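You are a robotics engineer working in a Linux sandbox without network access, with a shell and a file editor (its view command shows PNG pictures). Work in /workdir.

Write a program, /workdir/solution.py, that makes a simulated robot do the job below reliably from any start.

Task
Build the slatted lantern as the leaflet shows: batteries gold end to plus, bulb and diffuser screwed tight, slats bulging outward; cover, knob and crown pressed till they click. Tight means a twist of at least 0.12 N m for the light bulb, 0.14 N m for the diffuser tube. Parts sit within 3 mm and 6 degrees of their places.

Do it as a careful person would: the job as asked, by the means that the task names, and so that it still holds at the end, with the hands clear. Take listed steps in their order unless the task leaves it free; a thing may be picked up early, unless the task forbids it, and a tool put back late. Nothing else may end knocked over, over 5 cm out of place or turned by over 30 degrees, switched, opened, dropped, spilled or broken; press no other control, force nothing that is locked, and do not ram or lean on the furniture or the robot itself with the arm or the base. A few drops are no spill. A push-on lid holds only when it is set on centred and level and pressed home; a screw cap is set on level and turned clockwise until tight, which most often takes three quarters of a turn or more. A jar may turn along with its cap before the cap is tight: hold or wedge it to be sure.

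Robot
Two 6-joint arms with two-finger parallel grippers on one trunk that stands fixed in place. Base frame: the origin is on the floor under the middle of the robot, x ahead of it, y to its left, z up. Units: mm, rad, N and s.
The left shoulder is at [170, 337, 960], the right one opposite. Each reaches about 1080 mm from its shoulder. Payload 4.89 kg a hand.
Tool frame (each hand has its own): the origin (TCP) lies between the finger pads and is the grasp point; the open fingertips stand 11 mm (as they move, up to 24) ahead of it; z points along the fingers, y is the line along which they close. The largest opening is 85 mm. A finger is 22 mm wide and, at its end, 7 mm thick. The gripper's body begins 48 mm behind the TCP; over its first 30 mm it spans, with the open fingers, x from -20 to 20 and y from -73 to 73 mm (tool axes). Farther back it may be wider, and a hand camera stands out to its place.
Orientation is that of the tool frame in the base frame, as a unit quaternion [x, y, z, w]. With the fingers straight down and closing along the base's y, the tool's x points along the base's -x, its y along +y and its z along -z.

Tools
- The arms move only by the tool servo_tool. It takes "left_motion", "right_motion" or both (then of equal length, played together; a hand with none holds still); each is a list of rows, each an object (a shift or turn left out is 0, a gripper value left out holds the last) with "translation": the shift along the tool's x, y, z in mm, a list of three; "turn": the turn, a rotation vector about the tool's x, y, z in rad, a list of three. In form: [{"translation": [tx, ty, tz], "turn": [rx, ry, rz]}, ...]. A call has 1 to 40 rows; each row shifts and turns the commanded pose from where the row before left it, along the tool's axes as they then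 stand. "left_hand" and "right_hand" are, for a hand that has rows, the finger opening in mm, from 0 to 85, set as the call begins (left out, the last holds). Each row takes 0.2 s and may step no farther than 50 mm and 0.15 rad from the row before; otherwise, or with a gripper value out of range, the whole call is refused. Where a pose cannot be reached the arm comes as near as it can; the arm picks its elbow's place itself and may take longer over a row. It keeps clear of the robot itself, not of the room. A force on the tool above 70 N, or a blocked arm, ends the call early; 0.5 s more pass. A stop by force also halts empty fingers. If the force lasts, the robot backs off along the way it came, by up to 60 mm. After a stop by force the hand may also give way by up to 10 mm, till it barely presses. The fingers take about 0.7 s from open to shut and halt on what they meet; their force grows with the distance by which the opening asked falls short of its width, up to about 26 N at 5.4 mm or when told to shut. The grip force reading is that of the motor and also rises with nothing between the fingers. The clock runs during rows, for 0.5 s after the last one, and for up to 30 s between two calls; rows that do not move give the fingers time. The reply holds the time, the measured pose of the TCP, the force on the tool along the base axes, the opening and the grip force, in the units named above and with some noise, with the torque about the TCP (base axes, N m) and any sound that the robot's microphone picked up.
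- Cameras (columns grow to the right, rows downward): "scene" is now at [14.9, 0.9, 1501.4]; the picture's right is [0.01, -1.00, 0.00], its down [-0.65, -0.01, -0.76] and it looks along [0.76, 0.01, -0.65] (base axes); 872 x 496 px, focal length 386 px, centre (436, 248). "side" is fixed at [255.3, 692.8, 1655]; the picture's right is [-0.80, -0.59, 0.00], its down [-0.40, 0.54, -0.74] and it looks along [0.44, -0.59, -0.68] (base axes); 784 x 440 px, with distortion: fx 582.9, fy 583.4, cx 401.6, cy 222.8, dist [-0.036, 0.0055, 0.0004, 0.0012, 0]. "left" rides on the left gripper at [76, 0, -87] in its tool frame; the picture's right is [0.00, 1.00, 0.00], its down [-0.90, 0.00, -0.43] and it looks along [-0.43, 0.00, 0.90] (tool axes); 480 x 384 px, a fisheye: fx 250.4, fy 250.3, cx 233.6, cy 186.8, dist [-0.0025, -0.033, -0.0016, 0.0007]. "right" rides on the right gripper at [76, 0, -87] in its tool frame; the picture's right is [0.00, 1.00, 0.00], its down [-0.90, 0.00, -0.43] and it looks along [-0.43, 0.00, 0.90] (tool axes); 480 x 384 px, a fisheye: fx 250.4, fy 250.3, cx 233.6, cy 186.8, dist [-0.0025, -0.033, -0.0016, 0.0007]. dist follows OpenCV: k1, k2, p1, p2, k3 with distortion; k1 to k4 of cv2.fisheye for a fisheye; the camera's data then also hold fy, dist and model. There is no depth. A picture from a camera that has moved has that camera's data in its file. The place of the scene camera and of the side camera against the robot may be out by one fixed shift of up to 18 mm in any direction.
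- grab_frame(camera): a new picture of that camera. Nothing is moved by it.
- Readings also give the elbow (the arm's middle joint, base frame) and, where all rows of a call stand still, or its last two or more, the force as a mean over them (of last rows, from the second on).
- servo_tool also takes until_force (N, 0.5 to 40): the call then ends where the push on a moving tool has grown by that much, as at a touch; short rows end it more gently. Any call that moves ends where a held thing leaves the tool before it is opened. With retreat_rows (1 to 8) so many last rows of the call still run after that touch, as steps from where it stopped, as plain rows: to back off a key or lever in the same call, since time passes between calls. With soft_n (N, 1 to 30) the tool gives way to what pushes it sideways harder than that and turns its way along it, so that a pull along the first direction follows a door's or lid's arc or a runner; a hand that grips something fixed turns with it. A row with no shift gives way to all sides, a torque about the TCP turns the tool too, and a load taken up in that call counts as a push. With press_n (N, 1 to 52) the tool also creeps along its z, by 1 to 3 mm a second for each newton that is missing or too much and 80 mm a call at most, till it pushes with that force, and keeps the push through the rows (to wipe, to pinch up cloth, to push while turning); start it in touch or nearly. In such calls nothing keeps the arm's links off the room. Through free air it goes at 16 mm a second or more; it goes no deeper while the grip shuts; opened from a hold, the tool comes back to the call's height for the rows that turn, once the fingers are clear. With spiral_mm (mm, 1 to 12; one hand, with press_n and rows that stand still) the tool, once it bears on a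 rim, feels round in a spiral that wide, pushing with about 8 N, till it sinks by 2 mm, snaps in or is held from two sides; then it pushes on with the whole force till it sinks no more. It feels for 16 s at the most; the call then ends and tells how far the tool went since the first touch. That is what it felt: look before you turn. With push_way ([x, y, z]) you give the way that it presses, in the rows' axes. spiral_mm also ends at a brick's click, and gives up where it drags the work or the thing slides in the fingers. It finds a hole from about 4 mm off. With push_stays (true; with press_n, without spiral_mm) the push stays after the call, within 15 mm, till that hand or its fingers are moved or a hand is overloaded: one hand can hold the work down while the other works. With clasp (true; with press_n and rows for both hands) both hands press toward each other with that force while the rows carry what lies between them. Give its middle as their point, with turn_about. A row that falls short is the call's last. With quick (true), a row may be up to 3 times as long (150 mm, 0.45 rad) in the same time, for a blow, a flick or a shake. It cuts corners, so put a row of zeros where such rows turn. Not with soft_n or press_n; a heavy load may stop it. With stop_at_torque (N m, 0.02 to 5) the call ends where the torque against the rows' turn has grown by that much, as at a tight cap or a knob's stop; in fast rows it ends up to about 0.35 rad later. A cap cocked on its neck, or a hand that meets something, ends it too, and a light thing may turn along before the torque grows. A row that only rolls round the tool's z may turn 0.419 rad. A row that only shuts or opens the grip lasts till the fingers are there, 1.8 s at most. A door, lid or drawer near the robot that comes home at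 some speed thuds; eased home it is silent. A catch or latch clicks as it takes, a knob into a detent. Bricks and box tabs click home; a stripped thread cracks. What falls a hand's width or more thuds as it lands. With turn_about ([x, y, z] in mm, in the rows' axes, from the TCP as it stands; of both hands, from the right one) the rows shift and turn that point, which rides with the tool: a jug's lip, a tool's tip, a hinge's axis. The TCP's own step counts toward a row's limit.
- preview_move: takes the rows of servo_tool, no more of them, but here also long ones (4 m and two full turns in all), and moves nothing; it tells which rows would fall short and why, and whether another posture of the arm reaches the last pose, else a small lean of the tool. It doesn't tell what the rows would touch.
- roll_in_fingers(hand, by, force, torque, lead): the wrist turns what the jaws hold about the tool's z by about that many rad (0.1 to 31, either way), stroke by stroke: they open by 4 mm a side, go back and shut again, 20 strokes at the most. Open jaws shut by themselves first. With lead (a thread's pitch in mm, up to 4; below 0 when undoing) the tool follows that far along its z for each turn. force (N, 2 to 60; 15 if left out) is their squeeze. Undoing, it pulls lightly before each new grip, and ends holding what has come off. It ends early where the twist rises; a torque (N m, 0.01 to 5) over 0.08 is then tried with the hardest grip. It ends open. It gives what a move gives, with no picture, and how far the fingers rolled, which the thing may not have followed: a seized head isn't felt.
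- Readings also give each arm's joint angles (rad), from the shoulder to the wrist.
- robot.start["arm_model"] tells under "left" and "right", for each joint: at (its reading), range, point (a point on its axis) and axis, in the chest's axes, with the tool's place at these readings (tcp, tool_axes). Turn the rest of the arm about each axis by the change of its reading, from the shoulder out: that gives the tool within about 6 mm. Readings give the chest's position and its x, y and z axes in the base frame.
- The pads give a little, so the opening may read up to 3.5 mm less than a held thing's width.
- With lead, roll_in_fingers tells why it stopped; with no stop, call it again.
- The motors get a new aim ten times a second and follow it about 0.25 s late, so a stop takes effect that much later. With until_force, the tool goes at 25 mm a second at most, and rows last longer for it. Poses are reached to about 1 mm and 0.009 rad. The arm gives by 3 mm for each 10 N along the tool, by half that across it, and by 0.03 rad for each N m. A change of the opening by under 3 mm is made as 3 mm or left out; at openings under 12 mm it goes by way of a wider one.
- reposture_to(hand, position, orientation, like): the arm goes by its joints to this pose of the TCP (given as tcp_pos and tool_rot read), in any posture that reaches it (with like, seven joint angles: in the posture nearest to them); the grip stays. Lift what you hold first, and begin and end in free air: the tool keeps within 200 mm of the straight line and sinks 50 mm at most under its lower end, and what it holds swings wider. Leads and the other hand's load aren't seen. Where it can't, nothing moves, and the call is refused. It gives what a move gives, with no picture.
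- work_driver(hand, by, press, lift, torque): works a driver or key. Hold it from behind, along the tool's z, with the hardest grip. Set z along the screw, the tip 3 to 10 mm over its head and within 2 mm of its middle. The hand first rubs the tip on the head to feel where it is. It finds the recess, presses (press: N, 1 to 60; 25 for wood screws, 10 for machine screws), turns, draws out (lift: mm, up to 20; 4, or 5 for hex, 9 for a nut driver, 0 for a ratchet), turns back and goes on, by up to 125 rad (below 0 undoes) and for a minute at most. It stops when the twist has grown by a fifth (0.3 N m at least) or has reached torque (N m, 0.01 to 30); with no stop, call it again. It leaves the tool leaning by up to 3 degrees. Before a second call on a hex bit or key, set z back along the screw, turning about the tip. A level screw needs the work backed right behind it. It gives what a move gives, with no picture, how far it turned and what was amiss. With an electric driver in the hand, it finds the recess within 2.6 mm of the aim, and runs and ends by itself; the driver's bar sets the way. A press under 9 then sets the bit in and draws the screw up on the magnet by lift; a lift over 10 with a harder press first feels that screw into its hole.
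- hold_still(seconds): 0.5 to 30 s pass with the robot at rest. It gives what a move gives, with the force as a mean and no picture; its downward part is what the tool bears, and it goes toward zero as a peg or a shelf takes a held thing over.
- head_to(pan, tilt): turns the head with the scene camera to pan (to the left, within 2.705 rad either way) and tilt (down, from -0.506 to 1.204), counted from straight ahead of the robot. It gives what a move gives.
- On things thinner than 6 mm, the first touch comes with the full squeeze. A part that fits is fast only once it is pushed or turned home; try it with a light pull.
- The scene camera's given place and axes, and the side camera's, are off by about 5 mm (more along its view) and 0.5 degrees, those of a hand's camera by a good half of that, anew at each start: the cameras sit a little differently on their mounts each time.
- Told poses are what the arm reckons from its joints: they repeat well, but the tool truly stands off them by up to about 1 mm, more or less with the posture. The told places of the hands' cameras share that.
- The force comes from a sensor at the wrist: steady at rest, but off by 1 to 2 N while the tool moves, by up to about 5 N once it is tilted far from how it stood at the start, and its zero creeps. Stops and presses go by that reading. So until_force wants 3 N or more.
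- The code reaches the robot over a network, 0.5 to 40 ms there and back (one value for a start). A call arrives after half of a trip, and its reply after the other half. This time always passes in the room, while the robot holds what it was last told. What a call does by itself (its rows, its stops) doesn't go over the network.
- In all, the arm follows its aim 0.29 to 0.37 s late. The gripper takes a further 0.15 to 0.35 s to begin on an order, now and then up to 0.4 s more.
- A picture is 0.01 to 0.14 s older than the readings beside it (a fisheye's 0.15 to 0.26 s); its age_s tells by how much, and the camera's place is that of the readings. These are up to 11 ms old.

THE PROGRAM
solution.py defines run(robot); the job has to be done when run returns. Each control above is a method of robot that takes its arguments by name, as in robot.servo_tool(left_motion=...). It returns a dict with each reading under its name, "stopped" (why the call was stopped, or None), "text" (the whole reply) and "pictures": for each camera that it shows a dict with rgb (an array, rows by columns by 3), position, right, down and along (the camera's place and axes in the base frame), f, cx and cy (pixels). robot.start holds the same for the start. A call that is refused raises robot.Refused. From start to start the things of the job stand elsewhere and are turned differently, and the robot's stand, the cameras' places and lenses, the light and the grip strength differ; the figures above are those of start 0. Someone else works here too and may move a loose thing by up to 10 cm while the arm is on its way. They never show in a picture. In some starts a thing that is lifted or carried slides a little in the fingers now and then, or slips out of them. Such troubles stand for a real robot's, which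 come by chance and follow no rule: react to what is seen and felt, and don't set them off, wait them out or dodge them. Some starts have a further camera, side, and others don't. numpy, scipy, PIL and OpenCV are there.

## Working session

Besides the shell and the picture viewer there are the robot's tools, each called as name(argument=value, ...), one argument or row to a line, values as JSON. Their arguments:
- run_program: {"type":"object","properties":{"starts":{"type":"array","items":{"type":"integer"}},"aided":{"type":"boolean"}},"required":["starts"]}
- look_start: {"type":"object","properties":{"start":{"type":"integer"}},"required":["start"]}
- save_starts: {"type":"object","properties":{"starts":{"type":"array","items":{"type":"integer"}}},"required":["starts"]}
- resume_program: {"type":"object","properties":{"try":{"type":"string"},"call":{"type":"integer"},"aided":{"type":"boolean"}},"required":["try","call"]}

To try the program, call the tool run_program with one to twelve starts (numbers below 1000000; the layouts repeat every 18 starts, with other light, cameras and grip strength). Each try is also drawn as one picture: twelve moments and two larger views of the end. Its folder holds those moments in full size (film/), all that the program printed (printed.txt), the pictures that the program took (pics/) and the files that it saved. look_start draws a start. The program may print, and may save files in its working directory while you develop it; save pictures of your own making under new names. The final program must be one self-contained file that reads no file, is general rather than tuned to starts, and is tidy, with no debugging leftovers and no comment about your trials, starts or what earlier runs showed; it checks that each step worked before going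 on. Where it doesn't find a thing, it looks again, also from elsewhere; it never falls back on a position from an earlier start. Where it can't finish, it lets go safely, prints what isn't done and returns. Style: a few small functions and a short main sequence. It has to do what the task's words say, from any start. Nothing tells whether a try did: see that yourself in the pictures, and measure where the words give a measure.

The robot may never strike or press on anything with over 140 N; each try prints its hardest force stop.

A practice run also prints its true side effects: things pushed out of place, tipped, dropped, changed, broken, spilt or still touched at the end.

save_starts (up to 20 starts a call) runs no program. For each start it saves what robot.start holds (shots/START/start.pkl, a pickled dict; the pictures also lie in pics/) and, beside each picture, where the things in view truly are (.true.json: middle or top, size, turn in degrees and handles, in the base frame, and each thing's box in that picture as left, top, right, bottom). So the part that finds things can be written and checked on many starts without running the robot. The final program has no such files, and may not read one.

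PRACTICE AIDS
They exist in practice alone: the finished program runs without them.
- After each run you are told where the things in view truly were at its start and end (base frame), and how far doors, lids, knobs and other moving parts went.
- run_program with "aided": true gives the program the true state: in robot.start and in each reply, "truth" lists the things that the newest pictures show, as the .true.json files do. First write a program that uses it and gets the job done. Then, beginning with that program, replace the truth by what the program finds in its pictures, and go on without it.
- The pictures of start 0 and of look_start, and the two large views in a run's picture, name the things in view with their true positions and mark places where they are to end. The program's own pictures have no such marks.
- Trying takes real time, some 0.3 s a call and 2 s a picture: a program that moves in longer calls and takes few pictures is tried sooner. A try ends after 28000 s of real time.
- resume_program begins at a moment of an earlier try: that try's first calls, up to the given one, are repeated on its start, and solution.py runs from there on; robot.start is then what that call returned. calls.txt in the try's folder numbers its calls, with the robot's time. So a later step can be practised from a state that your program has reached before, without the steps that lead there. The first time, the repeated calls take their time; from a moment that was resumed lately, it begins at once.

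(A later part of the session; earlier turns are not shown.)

```bash
cd /workdir; cat src/c_job.py | head -520
```

```text
# ---------------------------------------------------------------- finding things

Loose = namedtuple('Loose', 'name shade place')
Held = namedtuple('Held', 'name shade origin spot')


class Job:
    """What is known of the table: the base, the parts on it (name and spot in its frame) and the loose parts."""

    def __init__(self, robot):
        self.robot, self.right, self.left = robot, Arm(robot, 'right'), Arm(robot, 'left')
        self.base = self.home = self.front = self.middle = self.lost = self.goal = None
        self.fitted, self.loose, self.pockets, self.tried, self.origins = [], [], [], [], {}

    def other(self, arm):
        return self.left if arm is self.right else self.right

    def missing(self, name):
        return dict(battery=2, slat=10).get(name, 1) - sum(n == name for n, _ in self.fitted)

    def things(self):
        fitted = [(name, joined(self.base, spot)) for name, spot in self.fitted]
        return fitted + [(thing.name, thing.place) for thing in self.loose]

    def obstacles(self):
        clouds = [placed(BASE_CLOUD, self.base)] + [placed(POCKET_CLOUD, pocket) for pocket in self.pockets]
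        return cKDTree(np.vstack(clouds + [placed(part_cloud(name), place) for name, place in self.things()]))


def overview(arm, eyes):
    """Pictures of the table from on high."""
    arm.rise(1050)
    views = []
    for x, y in eyes:
        arm.move(at((x, y, 1170), 0, (0, -.25)), tip=CAMERA, opening=None if arm.held else 85, rest=3)
        views.append(arm.look())
    return views


def base_in(views, z):
    """Searches pictures for the base; gives its place, or None."""
    for outlines, yaws in ((SLOTS, np.arange(9) * PI / 45), ([PLATE], np.arange(180) * PI / 90)):
        turns = [at(TCP, a) for a in SLOT_ANGLES] if outlines is SLOTS else [at(TCP), at((-56, 0, 0), PI)]
        starts = [joined(place, turn) for _, place in search(views, outlines, (520, 1060, -260, 260), z, yaws, 2)
                  for turn in turns]
        place = best_fit(views, SLOTS + [PLATE], starts, widths=(4, 2))[1]
        if agreement(views, SLOTS, place) + agreement(views, [PLATE], place) > 1:
            return at(place[:3], nearest(place[3], 0))


def find_base(job, arm):
    for x in (570, 680, 500):
        views = overview(arm, [(x, arm.side * 130), (x + 40, arm.side * 20)])
        if job.base is not None and measure_base(job, arm, views[1]):
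            return
        place = base_in(views, TABLE if job.base is None else job.base[2])
        if place is not None:
            job.base = place
            return
    raise Trouble('the base is not to be seen')


def calibrate(job, arm):
    """Measures the base from several sides, and with it how the camera truly sits on the hand."""
    find_base(job, arm)
    views = []
    for back, z, yaw, tilt in ((40, 250, 0, (0, 0)), (10, 200, -1.4, (0, 0)), (60, 195, 0, (0, -.5)),
                               (10, 200, 1.4, (0, 0)), (10, 270, 1.4, (.3, 0))):
        arm.move(at(job.base[:3] + (-back, 0, z), yaw, tilt), rest=4)
        views.append(arm.look())
    mount, seen = arm.mount.copy(), [best_fit([view], SLOTS, around(job.base, 6))[1] for view in views]
    place = fit(views, SLOTS + [SOCKET], job.base, (0, 1, 2, 3), (12, 3, 2, 1.5, 1.5), mount, seen)
    if min(agreement([view], SLOTS, place) for view in views) < .6:
        raise Trouble('the pictures of the base do not agree')
    arm.mount, job.base = mount, place


def measure_base(job, arm, view):
    """Brings the base's place up to date from one picture; tells whether the picture shows it."""
    things = [(name, joined(job.base, spot)) for name, spot in job.fitted]
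    for name, place in things + ([(arm.held.name, joined(arm.place, arm.held.spot))] if arm.held else []):
        view.hide(placed(np.vstack(PARTS[name].shape + [circle(6, 0)]), place))
    starts = [job.base + at(TCP, turn) for turn in (0, -.06, -.12, .06)]
    share, place = best_fit([view], 2 * SLOTS + [SOCKET, DISC, PLATE], starts, widths=(6, 3, 1.5, 1.5))
    if share > .55:
        job.base = place
    return share > .55


def over_base(job, point, margin):
    x, y, _ = placed(point, inverse(job.base))
    return abs(x + 28) < 112 + margin and abs(y) < 82 + margin


def tint_of(views, points):
    return np.median([tints(view, points) for view in views], (0, 1))


def shade_at(views, name, place):
    """'pale' or 'dark' for a slat at the place, '' for another part, None if the tint there is not the part's."""
    tint = tint_of(views, placed(PARTS[name].skin, place))
    if norm(tint - PARTS[name].tint) < .13:
        return ('pale' if tint[1] > .14 else 'dark') if name == 'slat' else ''


def distinct(found):
    """The places of scored finds, the best first, without those that repeat a better one."""
    places = [place for _, place in sorted(found, key=lambda hit: -hit[0])]
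    return [place for i, place in enumerate(places) if all(norm((place - other)[:2]) > 25 for other in places[:i])]


def candidates(job, views, name, box):
    """Places at which the views show a part standing upright, the likeliest first."""
    part, z, found = PARTS[name], job.base[2] + TRAY, []
    if name == 'slat':
        hits = search_slats(views, box, z, 16)
    else:
        hits = search(views, [part.plan], box, z, np.arange(30) * PI / 30 if len(part.plan) == 4 else [0], 14)
    for score, place in hits:
        if over_base(job, place[:3], 10) or shade_at(views, name, place) is None:
            continue
        if name == 'slat':
            turned = joined(place, at((-10, 0, 0), PI))
            share, place = best_fit(views, part.shape, [place, turned], (0, 1, 3, 4), (4, 3, 2, 1.5))
        else:
            share, place = best_fit(views, part.shape, [place], (0, 1, 3), (3, 2, 1.5))
        if score * share > (.34 if name == 'slat' else .2):
            found.append((score * share, place))
    return distinct(found)


def survey(job, arm, shift=0):
    """Finds the loose parts on this arm's side of the table."""
    x, y = placed((-28, 0, 0), job.home)[:2]
    views = overview(arm, [(x - 190 + shift, y + arm.side * aside) for aside in (70, 240, 400)])
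    names = [name for name in PARTS if (name == 'slat') == (arm is job.left)]
    box = (x - 260, x + 220, *((job.base[1] + 95, y + 520) if arm is job.left else (y - 520, y + 200)))
    job.loose = [thing for thing in job.loose if thing.name not in names]
    for name in filter(job.missing, names):
        for place in candidates(job, views, name, box)[:job.missing(name)]:
            job.loose.append(Loose(name, shade_at(views, name, place), place))


def fetch(job, arm, name, shade=''):
    """Takes the nearest such part off the list of loose ones; looks for it if need be."""
    for shift in (None, 0, 90, -70):
        if shift is not None:
            survey(job, arm, shift)
        things = [thing for thing in job.loose if thing[:2] == (name, shade)]
        if things:
            chosen = min(things, key=lambda thing: norm((thing.place - job.base)[:2]))
            job.loose = [thing for thing in job.loose if thing is not chosen]
            return chosen
    job.lost = (name, shade) if name in job.origins else None
    raise Trouble(f'the {name} is not to be seen')


def measure_part(job, views, name, place):
    """The place of a loose part that is about at the place given."""
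    shape, free, starts = PARTS[name].shape, (0, 1, 3) if name in ('battery', 'cover') else (0, 1), [place]
    if len(views) == 1:
        starts = around(place, 3.5)
    if name == 'slat':
        free, starts = (0, 1, 3, 4), starts + [place + at(TCP, 0, (lean, 0)) for lean in (-.03, .03, -.06, .06)]
    elif len(views) > 1:
        free += (2,)
    place = best_fit(views, shape, starts, free, (4, 3, 1.5, 1.5))[1]
    for level in job.base[2] + vec(0, TRAY):
        if 2 in free and abs(place[2] - level) < 2:
            place = fit(views, shape, above(place, level), free[:-1], (2, 1.5))
    if agreement(views[-1:], shape, place) < .45:
        raise Trouble(f'the {name} is not where it was seen')
    return place


def gold_forward(view, place):
    """A battery's place, with its x axis toward the gold end."""
    back, front = (tint_of([view], placed(block(6, 4, 12, middle=(x, 0)), place))[0] for x in (-18, 18))
    return joined(place, at(TCP, PI * (back > front)))


# ---------------------------------------------------------------- handling things

MEETING = vec(640, 0, 1070)
ROUND = vec(0, .3, -.3, .6, -.6, .9, -.9, 1.2, -1.2, 1.55)
HOLE_PROBES = np.array([TCP] + [k * heading(a + k / 2) for k in (1, 2) for a in np.arange(6) * PI / 3])
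SLOT_PROBES = np.array([(x, y, 0) for y in (0, 2, -2) for x in (0, 2, -2, 4, -4, 6, -6)])


def room(obstacles, points, enough=20):
    """How far the points stay from the obstacles, up to a distance that is enough."""
    return min(obstacles.query(points, distance_upper_bound=enough)[0].min(), enough)


def grasp(arm, name, place, turn):
    """The place of the hand that grips a part, turned against it, and leant as far as the reach asks."""
    hand = arm.wound(joined(place, at(PARTS[name].hold * UP, turn)))
    return arm.leaning(hand, way=nearest(hand[3], arm.azimuth(hand), PI), margin=16)


def roomiest(job, arm, name, place, turns, opening):
    """Of the turns against a part, the one that leaves the hand most room, else the first."""
    obstacles = job.obstacles()

    def worth(turn):
        hand = arm.wound(joined(place, at(PARTS[name].hold * UP, turn)))
        return room(obstacles, placed(hand_cloud(opening), hand), 14) * (abs(hand[3] - arm.azimuth(hand)) < 2.95)
    return max(turns, key=worth)


def close_on(arm, thing, hold, width):
    """Grips a part; the hold is the place in its frame at which the hand is meant to be."""
    off = joined(inverse(arm.place), joined(thing.place, hold))
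    if off[2] < (-12.5 if on_its_side(thing.name, hold) else -3):
        raise Trouble(f'the fingers met something on the way to the {thing.name}')
    arm.grip(0)
    if abs(arm.opening - width) > 2.5:
        raise Trouble(f'the fingers did not close on the {thing.name}')
    arm.held = Held(*thing, joined(at((off[0], 0, off[2]), 0, (0, off[5])), inverse(hold)))


def pick(job, arm, thing, turns):
    """Measures a loose part from two sides, and grips it with the hand turned by one of the turns."""
    (name, shade, place), part = thing, PARTS[thing.name]
    opening, lift = part.width + (16 if name == 'slat' else 12), part.top + 38 - part.hold
    arm.rise()
    over = above(grasp(arm, name, place, nearest(turns[0], -place[3], PI)), max(CEILING, place[2] + part.top + 70))
    arm.move(over + at((0, 45 * np.sign(arm.root[1] - over[1]), 0)), opening=opening, rest=3)
    view = arm.look()
    place = measure_part(job, [view], name, place)
    if name == 'battery':
        place = gold_forward(view, place)
    elif name not in ('cover', 'slat'):
        place[3] = arm.azimuth(place) if arm.spare(place + at(part.hold * UP)) < 25 else 0
    turn = roomiest(job, arm, name, place, turns, opening)
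    arm.move(above(grasp(arm, name, place, turn), arm.aim[2]))
    arm.settle(grasp(arm, name, place, turn) + at(attitude(place).apply(lift * UP)))
    place = measure_part(job, [view, arm.look()], name, place)
    up = attitude(place).apply(UP)
    arm.settle(grasp(arm, name, place, turn) + at((lift - 8) * up))
    arm.shift((8 - lift) * up, step=5, rest=1, until_force=8)
    close_on(arm, Loose(name, shade, place), at(part.hold * UP, turn), part.width)


def lift_out(arm, by):
    """Lifts the part just gripped. A slat that leans in a pocket is set straight first, or it would jam there."""
    name, _, origin, spot = arm.held
    if name == 'slat' and .02 < norm(origin[4:]) < .15:
        arm.held = arm.held._replace(origin=at(origin[:3], origin[3]))
        arm.move(hand_for(arm, at(placed(spot[:3], arm.aim), origin[3])), tip=spot[:3], rest=1)
    arm.shift(by, step=6, rest=3)
    if name == 'slat' and arm.tare - arm.force[2] > 1.5:
        arm.shift(-by, step=2, until_force=8)
        arm.held = None
        arm.grip(arm.opening + 14)
        arm.shift(by, step=6)
        raise Trouble('the slat takes the rack along')


def take(job, arm, name, turns, shade=''):
    """Gets such a part into the hand, unless it is there already."""
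    if not arm.held:
        pick(job, arm, fetch(job, arm, name, shade), turns)
        job.origins[name] = arm.held.origin
        lift_out(arm, PARTS[name].hover * UP)


def hand_for(arm, goal):
    """The place to take the held part's underside to, as a tip, so that the part stands as the goal says."""
    return arm.wound(joined(goal, inverse(at(TCP, arm.held.spot[3], arm.held.spot[4:]))))


def route(job, obstacles, start, end):
    """Points from start to end that keep away from what is taller than both, and from the table's edge."""
    (x0, y0), (x1, y1) = np.minimum(start, end)[:2] - 140, np.maximum(start, end)[:2] + 140
    nodes = cKDTree(grid((x0, x1, y0, y1), 0, 6)[..., :2].reshape(-1, 2))
    tall = obstacles.data[obstacles.data[:, 2] > max(start[2], end[2]) - 20, :2]
    free = cKDTree(np.vstack([tall, (0, 0)])).query(nodes.data, distance_upper_bound=80)[0]
    cost = 1 + (40 / np.maximum(free, 12)) ** 6 + ((nodes.data[:, 0] - job.middle) / 100) ** 2
    first, node = nodes.query([end[:2], start[:2]])[1]
    before = dijkstra(nodes.sparse_distance_matrix(nodes, 14).tocsr().multiply(cost), True, first, True)[1]
    points = []
    while node != first:
        node = before[node]
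        points.append(nodes.data[node])
    return points[1:-1:2] + [end[:2]]


def carry(job, arm, goal):
    """Takes the held part to over the goal, round tall things and no higher than the rest asks for."""
    name, _, _, spot = arm.held
    obstacles, middle = job.obstacles(), part_cloud(name).mean(0) * [1, 1, 0]
    tip = placed(middle, spot)
    start, end = joined(arm.aim, at(tip)), hand_for(arm, joined(goal, at(middle)))
    path = [at(vec(xy, 0), start[3], end[4:]) for xy in [start[:2]] + route(job, obstacles, start, end)]
    path += list(np.linspace(path[-1], above(end, 0), int(abs(end[3] - start[3]) / .13) + 2)[1:])
    points = placed(part_cloud(name), spot)
    points = np.vstack([hand_cloud(round(arm.opening)), points, points - (PARTS[name].hover - 12) * UP])
    z, places = start[2] if name != 'slat' else max(start[2], end[2]), [start]
    for place in path:
        while room(obstacles, placed(points[::3] - tip, above(place, z)), 8) < 8:
            z += 4
        places += [above(places[-1], z)] * int(z > places[-1][2]) + [above(place, z)]
    arm.move(*places[1:], above(end, max(z, end[2])), tip=tip, step=28, rest=3)


def bring(job, arm, spot):
    """Brings the held part to over its spot on the base, by what the camera shows; gives the place for the rim."""
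    part, tip = PARTS[arm.held.name], arm.held.spot[:3]
    job.goal, arm.clicked, over = spot, False, above(spot, part.rim + part.hover)
    for _ in range(3):
        carry(job, arm, joined(job.base, over))
        if measure_base(job, arm, arm.look()):
            arm.move(above(hand_for(arm, joined(job.base, spot)), placed(tip, arm.aim)[2]), tip=tip)
            arm.settle(hand_for(arm, joined(job.base, over)), tip)
            if measure_base(job, arm, arm.look()):
                return hand_for(arm, joined(job.base, above(spot, part.rim)))
        find_base(job, arm)
    raise Trouble('the base is not to be made out from close by')


def dip(arm, place, depth, force, height=None):
    """Lowers the held part gently from a height over a place until it touches; gives the point that it gets to."""
    tip, height = arm.held.spot[:3], height or PARTS[arm.held.name].hover
    arm.settle(place + at(height * UP), tip)
    arm.shift(-(height + depth) * UP, step=.5 if height < 5 else .8, until_force=force)
    return placed(tip, arm.place)


def feel_in(arm, place, depth, force, probes):
    """Feels for the rim at a place, then for the way in; tells whether the held part went in by about a depth."""
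    rim = dip(arm, place + at(attitude(place).apply((0, 6, 0))), 8, 3.5)[2]
    if not arm.stopped:
        return False
    arm.shift(3 * UP)
    for probe in probes:
        point = placed(probe, place)
        for _ in range(3):
            point = dip(arm, at(vec(point[:2], rim), place[3], place[4:]), 6, force, 2.5)
            if not arm.stopped:
                arm.shift((rim - depth - 3 - point[2]) * UP, step=1.2, until_force=4)
            sunk = rim - placed(arm.held.spot[:3], arm.place)[2]
            if sunk > max(.62 * depth, depth - 3.5):
                return True
            arm.shift((sunk + 2.5) * UP, step=4)
            if sunk < -1.8:
                return False
            if sunk < .9:
                break
    return False


def held_views(job, arm):
    """Pictures of the held part from four sides, in the hand's frame. A slat needs the other hand's camera."""
    eye, views = job.other(arm) if arm.held.name == 'slat' else arm, []
    arm.move(above(arm.aim, MEETING[2]), at(MEETING), step=15)
    if eye is not arm:
        eye.move(at(MEETING + (0, eye.side * 165, 60), 0, (-eye.side, 0)), opening=20)
    for turn in (-2.3, 2.3, .8, -.8):
        arm.move(at(MEETING, arm.azimuth(MEETING) + turn), rest=3)
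        view = eye.look()
        view.eye, view.axes = placed(view.eye, inverse(arm.place)), attitude(arm.place).inv().as_matrix() @ view.axes
        for body in hand_bodies(arm.opening):
            view.hide(body)
        views.append(view)
    job.other(arm).park()
    return views


def measure_held(job, arm):
    """Learns how far a long part has slid and tilted in the fingers. Only the bulb can tilt both ways."""
    name, _, _, spot = arm.held
    hold, leans = PARTS[name].hold * UP, np.arange(-3, 4) * .08
    sideways, free = (leans, (0, 1, 2, 4, 5)) if name == 'bulb' else ([0], (0, 2, 5))
    starts = [at((placed(hold, spot)[0], 0, z), spot[3], (a, b))
              for z in range(4, -20, -4) for a in sideways for b in leans]
    share, place = best_fit(held_views(job, arm), [body - hold for body in LYING[name].shape], starts, free)
    if share > .3:
        arm.held = arm.held._replace(spot=joined(place, at(-hold)))


def insert(job, arm, spot, depth, force, probes):
    """Brings the held part to its spot and lowers it into its mount."""
    for failures in range(4):
        if failures > 1 and arm.held.name in LYING:
            measure_held(job, arm)
        if feel_in(arm, bring(job, arm, spot), depth, force, probes):
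            return
        arm.shift(10 * UP, step=8)
    raise Trouble(f'the {arm.held.name} does not go onto its mount')


def let_go(arm, gap):
    part, arm.held = PARTS[arm.held.name], None
    arm.grip(max(arm.opening + gap, 15))
    arm.shift((part.top - part.hold + 40) * UP, step=15)


def press(arm, point, force):
    """Presses on a point with shut fingers; gives how far over it they end."""
    arm.grip(0)
    arm.settle(at(point + 14 * UP, arm.aim[3]), FINGERTIPS)
    arm.shift(-(25 + force * .4) * UP, step=1.5, until_force=force)
    height = (placed(FINGERTIPS, arm.place) - point)[2]
    arm.shift((14 - height) * UP, step=8)
    return height


def stands(job, arm, name, spot, aside=0):
    """Touches the top of a part that has been let go, so far aside of its middle; tells whether it is home."""
    top = placed(PARTS[name].top * UP, joined(job.base, spot))
    return -8 < press(arm, top + aside * heading(arm.aim[3] + PI / 2), 4) < 3


def release(job, arm, spot, gap, aside=0):
    """Lets the held part go in its mount, and feels that it stands there."""
    name, shade = arm.held[:2]
    let_go(arm, gap)
    if not stands(job, arm, name, spot, aside):
        job.lost = name, shade
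        raise Trouble(f'the {name} does not stand in its place')


def click_home(job, arm, place, gap=7):
    """Lets the held part go and presses it until it has clicked; takes it up again if it does not."""
    held, part = arm.held, PARTS[arm.held.name]
    let_go(arm, gap)
    for force in (16, 26, 36):
        press(arm, placed(part.top * UP, place), force)
        if arm.clicked:
            return
    job.lost = held[:2]
    pick(job, arm, Loose(held.name, '', place + at((part.rim - part.seat) / 2 * UP)), [-held.spot[3]])
    arm.held, job.lost = arm.held._replace(origin=held.origin), None
    raise Trouble(f'the {held.name} did not click')


def tighten(arm, opening):
    """Twists what stands between the fingers, bearing down so that the base does not turn along; gives the twist."""
    arm.move(at(arm.aim[:3], arm.azimuth(arm.aim) + .5))
    arm.grip(0)
    slack = arm.twist
    arm.servo([at(TCP)] * 5 + [at(TCP, -.03)] * 35, press_n=12, stop_at_torque=.2)
    twist = abs(arm.twist - slack)
    arm.grip(opening)
    return twist


def screw(job, arm, name, lead, aside):
    """Takes a new grip on the held part and turns it until it is tight, then feels by its top that it is home."""
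    part, arm.held = PARTS[name], None
    arm.grip(part.width + 20)
    arm.settle(at(placed((part.seat + 6 + part.hold) * UP, job.base), arm.aim[3]))
    for _ in range(6):
        arm.read(job.robot.roll_in_fingers(hand=arm.name, by=16, force=20, torque=.08, lead=lead))
        arm.aim = arm.place
        if arm.opening < 3:
            break
        if arm.stopped and tighten(arm, part.width + 14) > .17:
            arm.shift(50 * UP, step=15)
            if stands(job, arm, name, at(part.seat * UP), aside):
                return
            break
    raise Trouble(f'the {name} does not screw home')


# ---------------------------------------------------------------- the steps

def side_on(job, name, xy):
    """The hand's yaw, in the base's frame, for the work at the battery end."""
    yaws = sorted((PI / 2, -PI / 2), key=lambda yaw: -np.sin(job.base[3] + yaw))
    return roomiest(job, job.right, name, joined(job.base, at(vec(xy, PARTS[name].rim + 12))), yaws, 40)


def fit_battery(job, bay):
    arm, spot = job.right, at(vec(bay, PARTS['battery'].seat), -PI / 2)
    take(job, arm, 'battery', [side_on(job, 'battery', bay) - spot[3]])
    dip(arm, bring(job, arm, spot), 12, 4)
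    click_home(job, arm, joined(job.base, spot), 5)
    job.fitted.append(('battery', spot))


def fit_cap(job, name, xy):
    arm = job.right
    take(job, arm, name, ROUND if name == 'knob' else (0, PI))
    spot = at(vec(xy, PARTS[name].seat), side_on(job, name, xy) + arm.held.spot[3])
    insert(job, arm, spot, 10.5, 7, .9 * HOLE_PROBES)
    click_home(job, arm, joined(job.base, spot))
    job.fitted.append((name, spot))


def take_for_axis(job, name):
    """Picks up a round part; gives its spot on the lantern's axis, turned as it is held."""
    arm = job.right
    take(job, arm, name, ROUND)
    return at(PARTS[name].seat * UP, arm.aim[3] + arm.held.spot[3] - job.base[3])


def fit_ring(job):
    spot = take_for_axis(job, 'ring')
    insert(job, job.right, spot, 18, 5, 1.2 * HOLE_PROBES)
    release(job, job.right, spot, 7, 24)
    job.fitted.append(('ring', spot))


def fit_bulb(job):
    arm, spot = job.right, take_for_axis(job, 'bulb')
    insert(job, arm, spot, 7.5, 7, .9 * HOLE_PROBES)
    screw(job, arm, 'bulb', 2.8, 0)
    job.fitted.append(('bulb', spot))


def fit_tube(job):
    arm, spot = job.right, take_for_axis(job, 'tube')
    insert(job, arm, spot, 17.5, 5, 1.3 * HOLE_PROBES)
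    screw(job, arm, 'tube', 3, 26.5)
    job.fitted.append(('tube', spot))
```

```bash
cd /workdir; sed -n 520,991p src/c_job.py
```

```text
def slat_spot(angle):
    return at(51.9 * heading(angle) + PARTS['slat'].seat * UP, angle + PI)


def fit_slat(job, shade, angle):
    arm, spot = job.left, slat_spot(angle)
    take(job, arm, 'slat', [0], shade)
    insert(job, arm, spot, 16, 4, SLOT_PROBES)
    release(job, arm, spot, 11)
    job.fitted.append(('slat', spot))


def tube_top(job, arm):
    """The place of the fitted tube, by its upper end."""
    part, views = PARTS['tube'], []
    place = joined(job.base, at(part.seat * UP))
    arm.rise(1000)
    for aside in (-50, 0):
        arm.move(at(place[:3] + (0, aside, part.top + 70)), opening=85, rest=3)
        views.append(arm.look())
    share, place = best_fit(views, part.shape[:2], around(place, 3), (0, 1, 2), (3, 2, 1.5))
    if share < .5 or not measure_base(job, arm, views[1]):
        raise Trouble('the tube is not where it was')
    return place


def fit_crown(job):
    arm, part = job.right, PARTS['crown']
    axis, base = tube_top(job, arm), job.base
    spot = take_for_axis(job, 'crown')
    place = bring(job, arm, spot)
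    if norm((job.base - base)[:2]) < 4:
        place[:2] = axis[:2]
    dip(arm, place, 8, 4)
    click_home(job, arm, at(vec(place[:2], base[2] + part.seat)), 12)
    job.fitted.append(('crown', spot))


def within_reach(job, base, spots):
    """Whether the arms reach all these places of the TCP in the base's frame, with the fingers straight down."""
    places = [(arm, arm.wound(joined(base, spot))) for arm, spot in spots]
    return all(arm.spare(place) > 12 and (arm is job.right or abs(place[3] - arm.azimuth(place)) < 2.98)
               for arm, place in places)


def draw_near(job, spots):
    """Draws the base toward the robot by its neck, as far as it takes to reach the spots."""
    arm = job.right
    if within_reach(job, job.base, spots):
        return
    goal = at(job.base[:3], nearest(0, job.base[3], PI / 5))
    while not within_reach(job, goal, spots) and placed((-28, 0, 0), goal)[0] > job.front - 50:
        goal[0] -= 4
    neck = 76 * UP
    arm.rise()
    arm.move(arm.leaning(at(job.base[:3] + neck, arm.azimuth(job.base))) + at(120 * UP), opening=46, rest=3)
    if not measure_base(job, arm, arm.look()):
        raise Trouble('the base is not where it was seen')
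    arm.settle(arm.leaning(at(job.base[:3] + neck, arm.azimuth(job.base)), margin=16) + at(28 * UP))
    arm.shift(-28 * UP, step=5, rest=1, until_force=8)
    arm.grip(0)
    if abs(arm.opening - 26) > 2.5:
        raise Trouble('the fingers did not close on the socket')
    arm.move(joined(goal, joined(inverse(job.base), arm.aim)), step=8, rest=2)
    arm.grip(46)
    job.base = goal
    arm.move(arm.aim + at(100 * UP), rest=3)
    if not measure_base(job, arm, arm.look()):
        find_base(job, arm)


# ---------------------------------------------------------------- after trouble

ACROSS = as_place(TCP, Rot.from_matrix([[0, 1, 0], [0, 0, 1], [1, 0, 0]]))
TOP_HOLDS = [at(PARTS['slat'].hold * UP)] + [joined(at((-3, 0, 119), 0, (0, lean)), at(10 * UP, turn))
                                             for lean in (.5, -.5, 1, -1) for turn in (0, PI)]


def put_back(job, arm):
    """Sets what the hand holds down where it came from, and takes the hand clear. Notes a part that may have fallen."""
    held, arm.aim = arm.held, arm.place
    try:
        if held and arm.opening > 3 and 'left the tool' not in arm.stopped:
            arm.shift(24 * UP, step=10)
            carry(job, arm, held.origin + at(36 * UP))
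            arm.settle(hand_for(arm, held.origin + at(36 * UP)), held.spot[:3])
            arm.shift(-48 * UP, step=1.2, until_force=4)
            held = held if held.name in LYING else None
    finally:
        arm.held, job.lost = None, held[:2] if held else job.lost
    arm.grip(min(arm.opening + 8, 85))
    arm.rise()


def on_its_side(name, place):
    return name in LYING and norm(place[4:]) > .7


def fallen_shape(name, place):
    return LYING[name].shape if on_its_side(name, place) else PARTS[name].shape


def unrolled(place, pivot, axis, up):
    """The place, rolled about an axis of its own until another points upward."""
    R = Rot.align_vectors([attitude(place).apply(axis), UP], [axis, up], [1e3, 1])[0]
    return as_place(placed(pivot, place) - R.apply(pivot), R)


def fit_fallen(views, name, starts):
    """Fits a part in any attitude. A roll about its axis counts only where the views bear it out."""
    shape = fallen_shape(name, starts[0])
    share, place = best_fit(views, shape, starts, range(6))
    if name == 'battery':
        return share, unrolled(place, 7 * UP, heading(0), UP)
    if not on_its_side(name, place):
        return share, place if name in ('cover', 'slat') else at(place[:3], starts[0][3], place[4:])
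    face = vec(0, np.sign(attitude(place).apply((0, 1, 0))[2]), 0)
    level = unrolled(place, vec(-10 * (name == 'slat'), 0, 66), UP, face)
    level = best_fit(views, shape, [level], (0, 1, 2, 4, 5), (2, 1.5))
    return level if name != 'slat' or level[0] > share - .04 else (share, place)


def likeness(views, name, shade, place):
    """The share of a fallen part's skin that has its tint."""
    if not shade:
        skin = placed(PARTS[name].skin, place)
        return np.mean([norm(tints(view, skin) - PARTS[name].tint) < .13 for view in views])
    skin = placed([(-4, 0, z) for z in range(5 if on_its_side(name, place) else 80, 136, 4)], place)
    hits = np.hstack([is_wood(tints(v, skin), shade)[v.sample(v.clear, v.project(skin)) > 0] for v in views])
    return hits.sum() / (len(hits) + 2)


def fallen_starts(job, views, name, shade, box):
    """Where single views show the outline of a fallen part: for each, places along the line of sight."""
    yaws, found = [0] if name in ('knob', 'ring', 'crown') else np.arange(72) * PI / 36, []
    for pitch in LYING[name].pitches if name in LYING else [0]:
        rest = at(TCP, 0, (pitch, 0))
        rest = joined(rest, at(-np.vstack(fallen_shape(name, rest)).mean(0)))
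        shape = [placed(body, rest) for body in fallen_shape(name, rest)]
        for view in views:
            for _, hit in search([view], [np.vstack(shape) * [1, 1, 0]], box, job.base[2] + 22, yaws, 150, 2):
                if likeness([view], name, shade, joined(hit, rest)) > .5:
                    share, hit = best_fit([view], shape, [hit], widths=(3, 2))
                    ray = (view.eye - hit[:3]) / (view.eye[2] - hit[2])
                    starts = [joined(hit + at(rise * ray), rest) for rise in (0, -10, 10, -20, 20)]
                    found.append((share * max(likeness(views, name, shade, start) for start in starts), starts))
    return [starts for _, starts in sorted(found, key=lambda hit: -hit[0])[:20]]


def standing_starts(job, name):
    """Where a lost part may have come down upright: where it came from or was to go, or in a pocket of the rack."""
    seats = [job.origins[name]] + ([] if job.goal is None else [joined(job.base, job.goal)])
    seats += job.pockets * (name == 'slat')
    leans = [0] if name == 'bulb' else (0, .05, -.05, .1, -.1, .3, -.3)
    return [[joined(at(seat[:3], seat[3]), at(TCP, 0, (lean, 0))) for lean in leans] for seat in seats]


def tube_starts(job, views, box):
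    """Where the views show the rim of a tube that stands on the table or on the base, and may lean."""
    part = PARTS['tube']
    hits = [hit for z in (0, 18, 36) for _, hit in search(views, [part.plan], box, job.base[2] + z, count=2)]
    leans = [joined(at(part.top * UP, 0, lean[:2]), at(-part.top * UP)) for lean in around(at(TCP), .15)]
    return [[joined(hit, lean) for lean in leans] for hit in hits]


def find_fallen(job, views, name, shade, box):
    """The places at which the views may show a lost part, the likeliest first."""
    known = [place for other, place in job.things() if other == name]
    standing = standing_starts(job, name) + (tube_starts(job, views, box) if name == 'tube' else [])
    fallen, found = fallen_starts(job, views, name, shade, box), []
    if name == 'slat':
        fallen += [[place] for place in distinct(search_fallen_slats(views, shade, box, job.base[2]))[:12]]
    for i, starts in enumerate(standing + fallen):
        share, place = fit_fallen(views, name, starts)
        middle = placed(np.vstack(fallen_shape(name, place)).mean(0), place)
        buried = over_base(job, middle, -8) and middle[2] < job.base[2] + 21
        inside = box[0] < middle[0] < box[1] and box[2] < middle[1] < box[3]
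        if inside and not buried and all(norm((place - other)[:3]) > 14 for other in known):
            found.append((share * likeness(views, name, shade, place) + .1 * (i < len(standing)), place))
    return distinct([hit for hit in found if hit[0] > (.55 if shade else .42)])


@lru_cache(None)
def across(name, z, spin, turn):
    """The hold across a long part at a height, and the width there. Unturned, the camera is toward its foot."""
    hold = joined(joined(at(z * UP, spin), ACROSS), at(TCP, turn))
    x, y, _ = placed(cloud(LYING[name].shape), inverse(hold)).T
    low, high = y[abs(x) < 10].min(), y[abs(x) < 10].max()
    return joined(hold, at((0, (low + high) / 2, 10))), high - low


def holds(name, place):
    """The holds by which a fallen part can be taken, each with the width there."""
    part = PARTS[name]
    if name == 'slat' or on_its_side(name, place):
        spins = np.arange(4) * PI / 2 if name == 'slat' else (0, PI, .3, -.3, PI + .3, PI - .3)
        crosswise = [across(name, z, spin, turn) for z in LYING[name].grips for spin in spins for turn in (0, PI)]
        return [(hold, part.width) for hold in TOP_HOLDS if name == 'slat'] + crosswise
    if name not in ('battery', 'cover'):
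        return [(at(part.hold * UP, turn), part.width) for turn in np.arange(12) * PI / 6]
    ways = (0, part.width, (0, 10, -10, 20, -20)), (PI / 2, np.ptp(part.plan[:, 0]), (0, 6, -6))
    return [(joined(at(TCP, turn + quarter), at((x, 0, part.hold))), width)
            for quarter, width, shifts in ways for x in shifts for turn in (0, PI)]


def span(width):
    return max(round(width) + 8, 20)


def reaching(arm, place, hold):
    return arm.leaning(arm.wound(joined(place, hold)), margin=14)


def best_hold(job, arm, name, place):
    """The hold that leaves the hand most room, with its width, or None. Holds like those tried come last."""
    obstacles, ranked = job.obstacles(), []
    for rank, (hold, width) in enumerate(holds(name, place)):
        with suppress(Trouble):
            hand, points = reaching(arm, place, hold), hand_cloud(span(width))
            tips, body = points[points[:, 2] < 0], points[points[:, 2] >= 0]
            free = min(room(obstacles, placed(body + lift * UP, hand), 8) for lift in (6, 45))
            blocked = sum(room(obstacles, placed(tips + lift * UP, hand), 3) < 2.2 for lift in range(3, 25, 3))
            again = sum(norm(hold[:3] - old[:3]) < 3 and (name in LYING or hold[3] == old[3]) for old in job.tried)
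            worth = .5 * free - blocked - 8 * norm(hand[4:]) ** 2 - 3 * again - .02 * rank + 1.5 * (rank == 0)
            if free > 2.2 and norm(hand[4:]) < .85 and abs(hand[3] - arm.azimuth(hand)) < 2.95:
                ranked.append((worth, hold, width))
    return max(ranked, key=lambda choice: choice[0])[1:] if ranked else None


def masked(job, view):
    """The view, less what is covered by the larger things that are known."""
    for name, place in job.things():
        if PARTS[name].top > 30:
            view.hide(placed(np.vstack(PARTS[name].shape), place))
    return view


def look_closer(job, arm, views, thing, hand):
    """Takes the hand to near a fallen part and adds two views on the way; gives the part's place, or None."""
    (name, shade, place), (side, back) = thing, attitude(hand).apply([(0, 1, 0), UP])
    arm.rise(1010)
    arm.move(above(hand + at(50 * back + 60 * side), 1010), rest=3)
    views.append(masked(job, arm.look()))
    arm.move(above(hand + at(70 * back), 1010))
    arm.settle(hand + at(50 * back))
    views.append(masked(job, arm.look()))
    starts = around(place, 3)
    if shade and norm(place[4:]) > .15:
        x, y, _ = placed(SLAT_MIDDLE, place)
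        found = search_fallen_slats(views[-4:], shade, (x - 60, x + 60, y - 60, y + 60), job.base[2])
        starts += distinct(found)[:3]
        starts += [joined(start, at(z * UP, 0, (PI, 0))) for start in (place, starts[9]) for z in (132, 143)
                   if norm(start[4:]) > 1.1]
    place = fit_fallen(views[-4:], name, starts)[1]
    share = agreement(views[-2:], fallen_shape(name, place), place)
    if share * likeness(views[-4:], name, shade, place) > .58 if shade else share > .5:
        return place


def drag_free(job, arm, place, hold):
    """Draws a slat that lies hemmed in toward the open, with the fingertips on its face."""
    point, obstacles = placed(hold[:3] * [1, 0, 1], place), job.obstacles()
    hand, face = joined(at(point, arm.aim[3], arm.aim[4:]), at(-FINGERTIPS)), placed(part_cloud('slat'), place)[::9]
    walls = cKDTree(obstacles.data[obstacles.data[:, 2] > point[2] - 1, :2])

    def worth(way):
        end, midway = (walls.query((face + share * way)[:, :2])[0] for share in (1, .5))
        free = np.minimum(end, 20) + np.minimum(midway, 3)
        clear = room(obstacles, placed(hand_cloud(0) + 8 * UP, hand) + way, 4)
        reach = min(arm.spare(hand + at(way)), 6)
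        return free.mean() + 3 * (clear + reach) - ((point[0] + way[0] - job.middle) / 80) ** 2

    arm.grip(0)
    arm.settle(hand + at(12 * UP))
    arm.shift(-16 * UP, step=1.5, until_force=4)
    if arm.stopped:
        arm.shift(max([24 * heading(a) for a in np.arange(12) * PI / 6], key=worth), step=2, press_n=5)
    arm.shift(30 * UP, step=8)


def seize(job, arm, thing, hold, width):
    """Goes down on a fallen part, grips it and lifts it."""
    hand = reaching(arm, thing.place, hold)
    back = attitude(hand).apply(UP)
    arm.settle(hand + at(40 * back))
    arm.shift(-40 * back, step=1.5, rest=1, until_force=4)
    try:
        close_on(arm, thing, hold, width)
    except Trouble:
        arm.grip(span(width))
        arm.shift(30 * back, step=6)
        if thing.name == 'slat' and width > 10:
            drag_free(job, arm, thing.place, hold)
        raise
    lift_out(arm, 40 * (UP if thing.name == 'slat' and width < 10 else back))


def grab(job, arm, views, thing):
    """Takes up a part that lies anyhow. Tells whether it is there, with room for the hand."""
    for _ in range(2):
        choice, before = best_hold(job, arm, thing.name, thing.place), thing.place
        if choice is None:
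            return False
        hold, width = choice
        arm.grip(span(width))
        place = look_closer(job, arm, views, thing, reaching(arm, before, hold))
        if place is None:
            return False
        thing = thing._replace(place=place)
        if norm(placed(hold[:3], place) - placed(hold[:3], before)) < 8 and norm((place - before)[:3]) < 60:
            job.tried.append(hold)
            seize(job, arm, thing, hold, width)
            return True
    return False


def hand_over(giver, taker, choices):
    """Passes the held part on in the air, by the hold that keeps the hands apart and twists the wrists least."""
    name, shade, origin, spot = giver.held
    own = cKDTree(placed(hand_cloud(round(giver.opening)), inverse(spot)))

    def giving(hold):
        backs = attitude(spot).inv().apply(UP), attitude(hold).apply(UP)
        R = Rot.align_vectors([(0, giver.side, 1), (0, taker.side, 1)], backs)[0]
        return giver.wound(joined(as_place(MEETING - R.apply(hold[:3]), R), inverse(spot)))

    def worth(choice):
        return room(own, placed(hand_cloud(60), choice[0])) - 9 * abs(giving(choice[0])[3])

    hold, width = max(choices, key=worth)
    giver.settle(giving(hold))
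    place, leaving = joined(giver.place, spot), taker
    hand = taker.wound(joined(place, hold))
    back = attitude(hand).apply(UP)
    taker.move(hand + at(150 * back), opening=min(width + 24, 85))
    taker.settle(hand + at(60 * back))
    taker.shift(-60 * back, step=4, rest=1, until_force=8)
    try:
        close_on(taker, Loose(name, shade, place), hold, width)
        taker.held = taker.held._replace(origin=joined(joined(origin, inverse(spot)) + at(20 * UP), taker.held.spot))
        leaving, giver.held = giver, None
    finally:
        leaving.grip(min(leaving.opening + 30, 85))
        leaving.shift(attitude(leaving.aim).apply(170 * UP), step=15)


def set_upright(job, arm):
    """Changes the hold on a long part for the usual one, with the help of the other hand."""
    name, helper, hold = arm.held.name, job.other(arm), inverse(arm.held.spot)
    ahead, _, back = attitude(hold).as_matrix().T
    spin, turn = np.arctan2(-back[0], back[1]), PI * (ahead[2] < 0)
    spin = nearest(0, spin, PI / 2) if name == 'slat' else spin
    z = min(hold[2] + (45 if hold[2] < 45 else -46), 70)
    arm.move(above(arm.aim, MEETING[2]), step=10)
    hand_over(arm, helper, [across(name, z, spin + k * PI / 2, turn) for k in (-1, 1)])
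    turns = [0] if name == 'slat' else [spin, spin + PI]
    hand_over(helper, arm, [(at(PARTS[name].hold * UP, a), PARTS[name].width) for a in turns])
    arm.held = arm.held._replace(origin=job.origins[name])
    helper.park()


def retrieve(job, arm):
    """Looks for the lost part. A long one ends upright in the hand, a flat one where it came from."""
    (name, shade), (x, y) = job.lost, placed((-28, 0, 0), job.base)[:2]
    eyes = (-200, 260), (-200, 60), (-80, 0), (-60, 380), (-80, 200)
    views = [masked(job, view) for view in overview(arm, [(x + ahead, y + arm.side * aside) for ahead, aside in eyes])]
    places = find_fallen(job, views, name, shade, (x - 240, x + 260, *sorted(y + arm.side * vec(-200, 500))))
    if not any(grab(job, arm, list(views), Loose(name, shade, place)) for place in places[:3]):
        survey(job, arm)
    elif name not in LYING:
        arm.held = arm.held._replace(origin=job.origins[name])
        put_back(job, arm)
        job.loose.append(Loose(name, shade, job.origins[name]))
    else:
        if norm(arm.held.spot[4:]) > .3:
            set_upright(job, arm)
        measure_held(job, arm)
    job.lost, job.goal, job.tried = None, None, []


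def free_hands(job, arm):
    for hand in arm, job.other(arm):
        put_back(job, hand)
    job.other(arm).park()


def recover(job, arm):
    """Frees the hands and looks at the table anew."""
    free_hands(job, arm)
    if job.home is not None:
        find_base(job, arm)
        retrieve(job, arm) if job.lost else survey(job, arm)


def attempt(job, arm, step, *details):
    """Does a step; after trouble it recovers and tries again."""
    job.goal = None
    for failures in range(10):
        try:
            if failures:
                recover(job, arm)
            return step(job, *details)
        except (Trouble, job.robot.Refused) as trouble:
            print(f'{step.__name__}: {trouble}')
    raise Trouble(f'{step.__name__} did not work')


# ---------------------------------------------------------------- the job

def look_over(job):
    """Finds the base and the parts with each hand's camera."""
    job.right.park()
    attempt(job, job.left, calibrate, job.left)
    job.home = job.base
    survey(job, job.left)
    job.pockets = [thing.place for thing in job.loose]
    job.left.park()
    attempt(job, job.right, calibrate, job.right)
    survey(job, job.right)
    xs = [thing.place[0] for thing in job.loose] or [job.base[0]]
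    job.front, job.middle = min(xs), np.mean(xs)


def fit_slats(job):
    """Pale before dark. A slat that cannot be had waits until the others, which may be in its way, are in."""
    slots = [(shade, angle) for shade, angles in (('pale', SLOT_ANGLES[0::2]), ('dark', SLOT_ANGLES[1::2]))
             for angle in sorted(angles, key=lambda a: job.right.spare(joined(job.base, slat_spot(a))))]
    waiting = []
    for slot in slots:
        try:
            attempt(job, job.left, fit_slat, *slot)
        except Trouble:
            free_hands(job, job.left)
            job.lost = None
            waiting.append(slot)
            if len(waiting) > 2:
                raise
    for slot in waiting:
        attempt(job, job.left, fit_slat, *slot)


def build(job):
    right, left = job.right, job.left
    look_over(job)
    attempt(job, right, draw_near, [(right, at(vec(xy, 85))) for xy in BAYS + [SHAFT]])
    for bay in BAYS:
        attempt(job, right, fit_battery, bay)
    attempt(job, right, fit_cap, 'knob', SHAFT)
    attempt(job, right, fit_cap, 'cover', HOLDER)
    slat_grips = [(left, slat_spot(a) + at(169 * UP)) for a in SLOT_ANGLES]
    attempt(job, right, draw_near, [(right, at(228 * UP))] + slat_grips)
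    for step in (fit_ring, fit_bulb, fit_tube):
        attempt(job, right, step)
    right.park()
    fit_slats(job)
    left.park()
    attempt(job, right, fit_crown)
    right.park()


def run(robot):
    job = Job(robot)
    try:
        build(job)
    except Exception as trouble:
        print(f'Not done: {trouble}. Missing:', [name for name in PARTS if job.missing(name)])
        for arm in job.right, job.left:
            with suppress(Trouble, robot.Refused):
                put_back(job, arm)
                arm.park()
```

```bash
cd /workdir; cat src/a_arm.py; cat src/expF.py; cat lg.sh
```

```text
"""Builds the slatted lantern: the right hand fits the parts from the tray, the left hand the slats.

Lengths are in mm, angles in rad. The hand frame has the base's axes when the fingers point down and close
along y. A place is (x, y, z, yaw, tilt about x, tilt about y); that of a part is the middle of its underside.
"""
from collections import namedtuple
from contextlib import suppress
from functools import lru_cache

import cv2
import numpy as np
from scipy.optimize import least_squares
from scipy.sparse.csgraph import dijkstra
from scipy.spatial import ConvexHull, cKDTree
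from scipy.spatial.transform import Rotation as Rot

PI = np.pi
UP = np.array([0., 0., 1.])
TCP = np.zeros(3)
FINGERTIPS = -24.3 * UP
DOWN = Rot.from_quat([0, 1, 0, 0])
CAMERA, CAMERA_AXES = np.array([-76., 0., 87.]), DOWN * Rot.from_euler('YZ', [-.4445, PI / 2])
TABLE, TRAY, CEILING = 740, 4, 965


class Trouble(Exception):
    """A step did not work."""


# ---------------------------------------------------------------- geometry

def vec(*parts):
    return np.hstack(parts).astype(float)


def norm(v):
    return np.linalg.norm(v, axis=-1)


def heading(angle):
    return vec(np.cos(angle), np.sin(angle), 0)


def nearest(angle, to, period=2 * PI):
    """The angle, give or take whole periods, that lies nearest to another."""
    return angle + period * np.round((to - angle) / period)


def at(point, yaw=0, tilt=(0, 0)):
    return vec(point, yaw, tilt)


def above(place, z):
    return vec(place[:2], z, place[3:])


def attitude(place):
    return Rot.from_rotvec(vec(place[4:], 0)) * Rot.from_rotvec(place[3] * UP)


def placed(points, place):
    return attitude(place).apply(points) + place[:3]


def as_place(point, R, yaw=0):
    """The place of a point and a rotation, its yaw counted near the one given."""
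    up = R.apply(UP)
    tilt = np.cross(UP, up) / np.sinc(np.arccos(min(up[2], 1)) / PI)
    return at(point, nearest((Rot.from_rotvec(-tilt) * R).as_rotvec()[2], yaw), tilt[:2])


def joined(outer, inner):
    """Where something is that has the inner place in the frame of the outer."""
    return as_place(placed(inner[:3], outer), attitude(outer) * attitude(inner), outer[3] + inner[3])


def inverse(place):
    back = attitude(place).inv()
    return as_place(-back.apply(place[:3]), back, -place[3])


# ---------------------------------------------------------------- the arms

class Arm:
    """One arm. It takes a tip, which is a point of the hand frame, to places."""

    def __init__(self, robot, name):
        self.robot, self.name, self.side = robot, name, 1 if name == 'left' else -1
        self.root = vec(robot.start['arm_model'][name]['point'][0]) + robot.start['chest position']
        self.mount, self.held, self.clicked, self.tare = np.zeros(6), None, False, 0
        self.read(robot.start)
        self.aim = self.place

    def read(self, reply):
        value = {key[len(self.name) + 1:]: reply[key] for key in reply if key.startswith(self.name + '_')}
        wound = self.side * (value['joint angles'][6] - value['joint angles'][0])
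        self.place = as_place(value['tcp_pos'], Rot.from_quat(value['tool_rot']) * DOWN.inv(), wound)
        self.force, self.twist, self.opening = vec(value['wrist_force']), value['ft_torque'][2], value['opening']
        self.stopped = reply.get('stopped') or ''
        self.clicked |= any(sound in str(reply.get('heard')) for sound in ('snap', 'click'))

    def azimuth(self, point):
        x, y = point[:2] - self.root[:2]
        return np.arctan2(y, x) + self.side * np.arcsin(134 / np.hypot(x, y))

    def wound(self, place):
        """The place with its yaw counted within the last joint's range."""
        return at(place[:3], nearest(place[3], self.azimuth(place)), place[4:])

    def spare(self, place, tip=TCP):
        """How much of the reach is left with the tip at a place."""
        wrist, fingers = placed(242 * UP - tip, place), attitude(place).apply(-UP)
        across = heading(self.azimuth(wrist) + PI / 2)
        link = np.cross(fingers, across)
        return 817 - norm(np.cross(wrist - 100 * link / norm(link) - self.root, across))

    def leaning(self, place, tip=TCP, way=None, margin=6):
        """The place, with the fingers leant outward, or along a given way, as far as it takes to reach it."""
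        axis = heading((self.azimuth(place) if way is None else way) - PI / 2)[:2]
        for lean in np.arange(0, .7, .01):
            leant = at(place[:3], place[3], place[4:] + lean * axis)
            if self.spare(leant, tip) > margin:
                return leant
        raise Trouble(f'the {self.name} arm cannot reach {place[:3].round()}')

    def servo(self, rows, opening=None, **options):
        """Plays rows, given as places in the frame of the hand as it then stands."""
        motion = [dict(translation=DOWN.apply(row[:3]).tolist(), turn=DOWN.apply(attitude(row).as_rotvec()).tolist())
                  for row in rows]
        if opening is not None:
            options[self.name + '_hand'] = opening
        reply = self.robot.servo_tool(**{self.name + '_motion': motion}, **options)
        self.read(reply)
        for row in rows:
            self.aim = joined(self.aim, row)
        if self.stopped or 'press_n' in options or 'out of reach' in reply['text']:
            self.aim = self.place
        if self.held is not None and 'left the tool' in self.stopped:
            raise Trouble(f'the {self.held.name} slipped out of the fingers')

    def play(self, rows, opening=None, **options):
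        """Plays any number of rows, until something stops them."""
        for i in range(0, len(rows), 40):
            self.servo(rows[i:i + 40], opening, **options)
            if self.stopped:
                return

    def rows(self, start, end, tip, step):
        """Rows that take the tip along a straight line, and the place of the hand after them."""
        count = int(max(norm((end - joined(start, at(tip)))[:3]) / step, norm((end - start)[3:]) / .14)) + 1
        while True:
            line = np.linspace(joined(start, at(tip)), end, count + 1)[1:]
            path = [start] + [joined(self.leaning(place, tip), at(-tip)) for place in line]
            rows = [joined(inverse(a), b) for a, b in zip(path, path[1:])]
            if all(norm(row[:3]) < 48 and norm(row[3:]) < .145 for row in rows):
                return rows, path[-1]
            count += 1 + count // 5

    def move(self, *places, tip=TCP, opening=None, step=45, rest=0):
        """Takes the tip through places in free air."""
        rows, start = [], self.aim
        for place in places:
            more, start = self.rows(start, place, tip, step)
            rows += more
        self.play(rows + [at(TCP)] * rest, opening)
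        if self.stopped:
            raise Trouble(f'the {self.name} hand was stopped: {self.stopped}')

    def shift(self, by, opening=None, step=45, rest=0, **options):
        """Shifts the hand without turning it; the options are those of servo_tool."""
        count = int(norm(by) / step) + 1
        self.play([at(attitude(self.aim).inv().apply(by / count))] * count + [at(TCP)] * rest, opening, **options)

    def settle(self, place, tip=TCP):
        """Moves in free air, then corrects by the readings until the tip is at the place."""
        self.move(place, tip=tip, rest=2)
        if norm((self.place - self.aim)[3:]) > .008:
            self.aim = self.place
            self.move(place, tip=tip, rest=2)
        for _ in range(4):
            miss = place[:3] - placed(tip, self.place)
            if norm(miss * [1, 1, .4]) < .3:
                break
            self.shift(miss, rest=2)
        self.aim, self.tare = self.aim + at(placed(tip, self.place) - placed(tip, self.aim)), self.force[2]

    def rise(self, z=CEILING):
        if self.aim[2] < z - 1:
            self.move(above(self.aim, z))

    def grip(self, opening):
        self.servo([at(TCP)], opening)

    def look(self):
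        return View(self.robot.grab_frame(camera=self.name)['pictures'][self.name], self.mount, self.opening)

    def park(self):
        self.rise()
        self.move(at((450, self.side * 450, 1050)))

# ---- practice only: slats are made to lean in their pockets
def build(job):
    r = np.random.default_rng(int(job.robot.start['pictures']['left']['rgb'].sum())); right, left = job.right, job.left
    look_over(job)
    attempt(job, right, draw_near, [(right, at(228 * UP))] + [(left, slat_spot(a) + at(169 * UP)) for a in SLOT_ANGLES])
    right.park()
    def pry(shade):
        thing = fetch(job, left, 'slat', shade); pick(job, left, thing, [0]); h = left.held; start = left.aim
        left.move(hand_for(left, h.origin + at(TCP, 0, (r.choice([-.115, .115]), 0))), tip=h.spot[:3], rest=2)
        for k in range(4): left.shift(10 * UP, step=5, rest=4); say('PRY', len(job.loose), k, round(left.tare - left.force[2], 1), left.force)
        left.shift(-40 * UP, step=2, until_force=8); left.move(start); left.held = None; left.grip(20); left.rise(); survey(job, left)
    pry('pale')
    _fit = fit_slat
    def fit_slat2(job, shade, angle):
        if job.missing('slat') == 2: pry(shade)
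        thing = fetch(job, left, 'slat', shade); pick(job, left, thing, [0]); h = left.held
        left.move(hand_for(left, h.origin + at(TCP, 0, (r.choice([-.07, .07]), 0))), tip=h.spot[:3], rest=2)
        left.held = None; left.grip(24); left.rise(); survey(job, left)
        _fit(job, shade, angle)
    globals()['fit_slat'] = fit_slat2
    fit_slats(job); left.park()
#!/bin/sh
# lg.sh run_start from to [grep]
sed -n "${2:-1},${3:-9999}p" /workdir/runs/$1/log.txt | sed -e "s/the force on the tool changed by as/STOP/; s/servo {'until_force': \([0-9]*\)}/uf\1/; s/  */ /g; s/\.0\b//g; s/ 0\. 0\. \]/]/; s/ c[0-9]* / /" | grep -E "${4:-.}" | cut -c1-170
```

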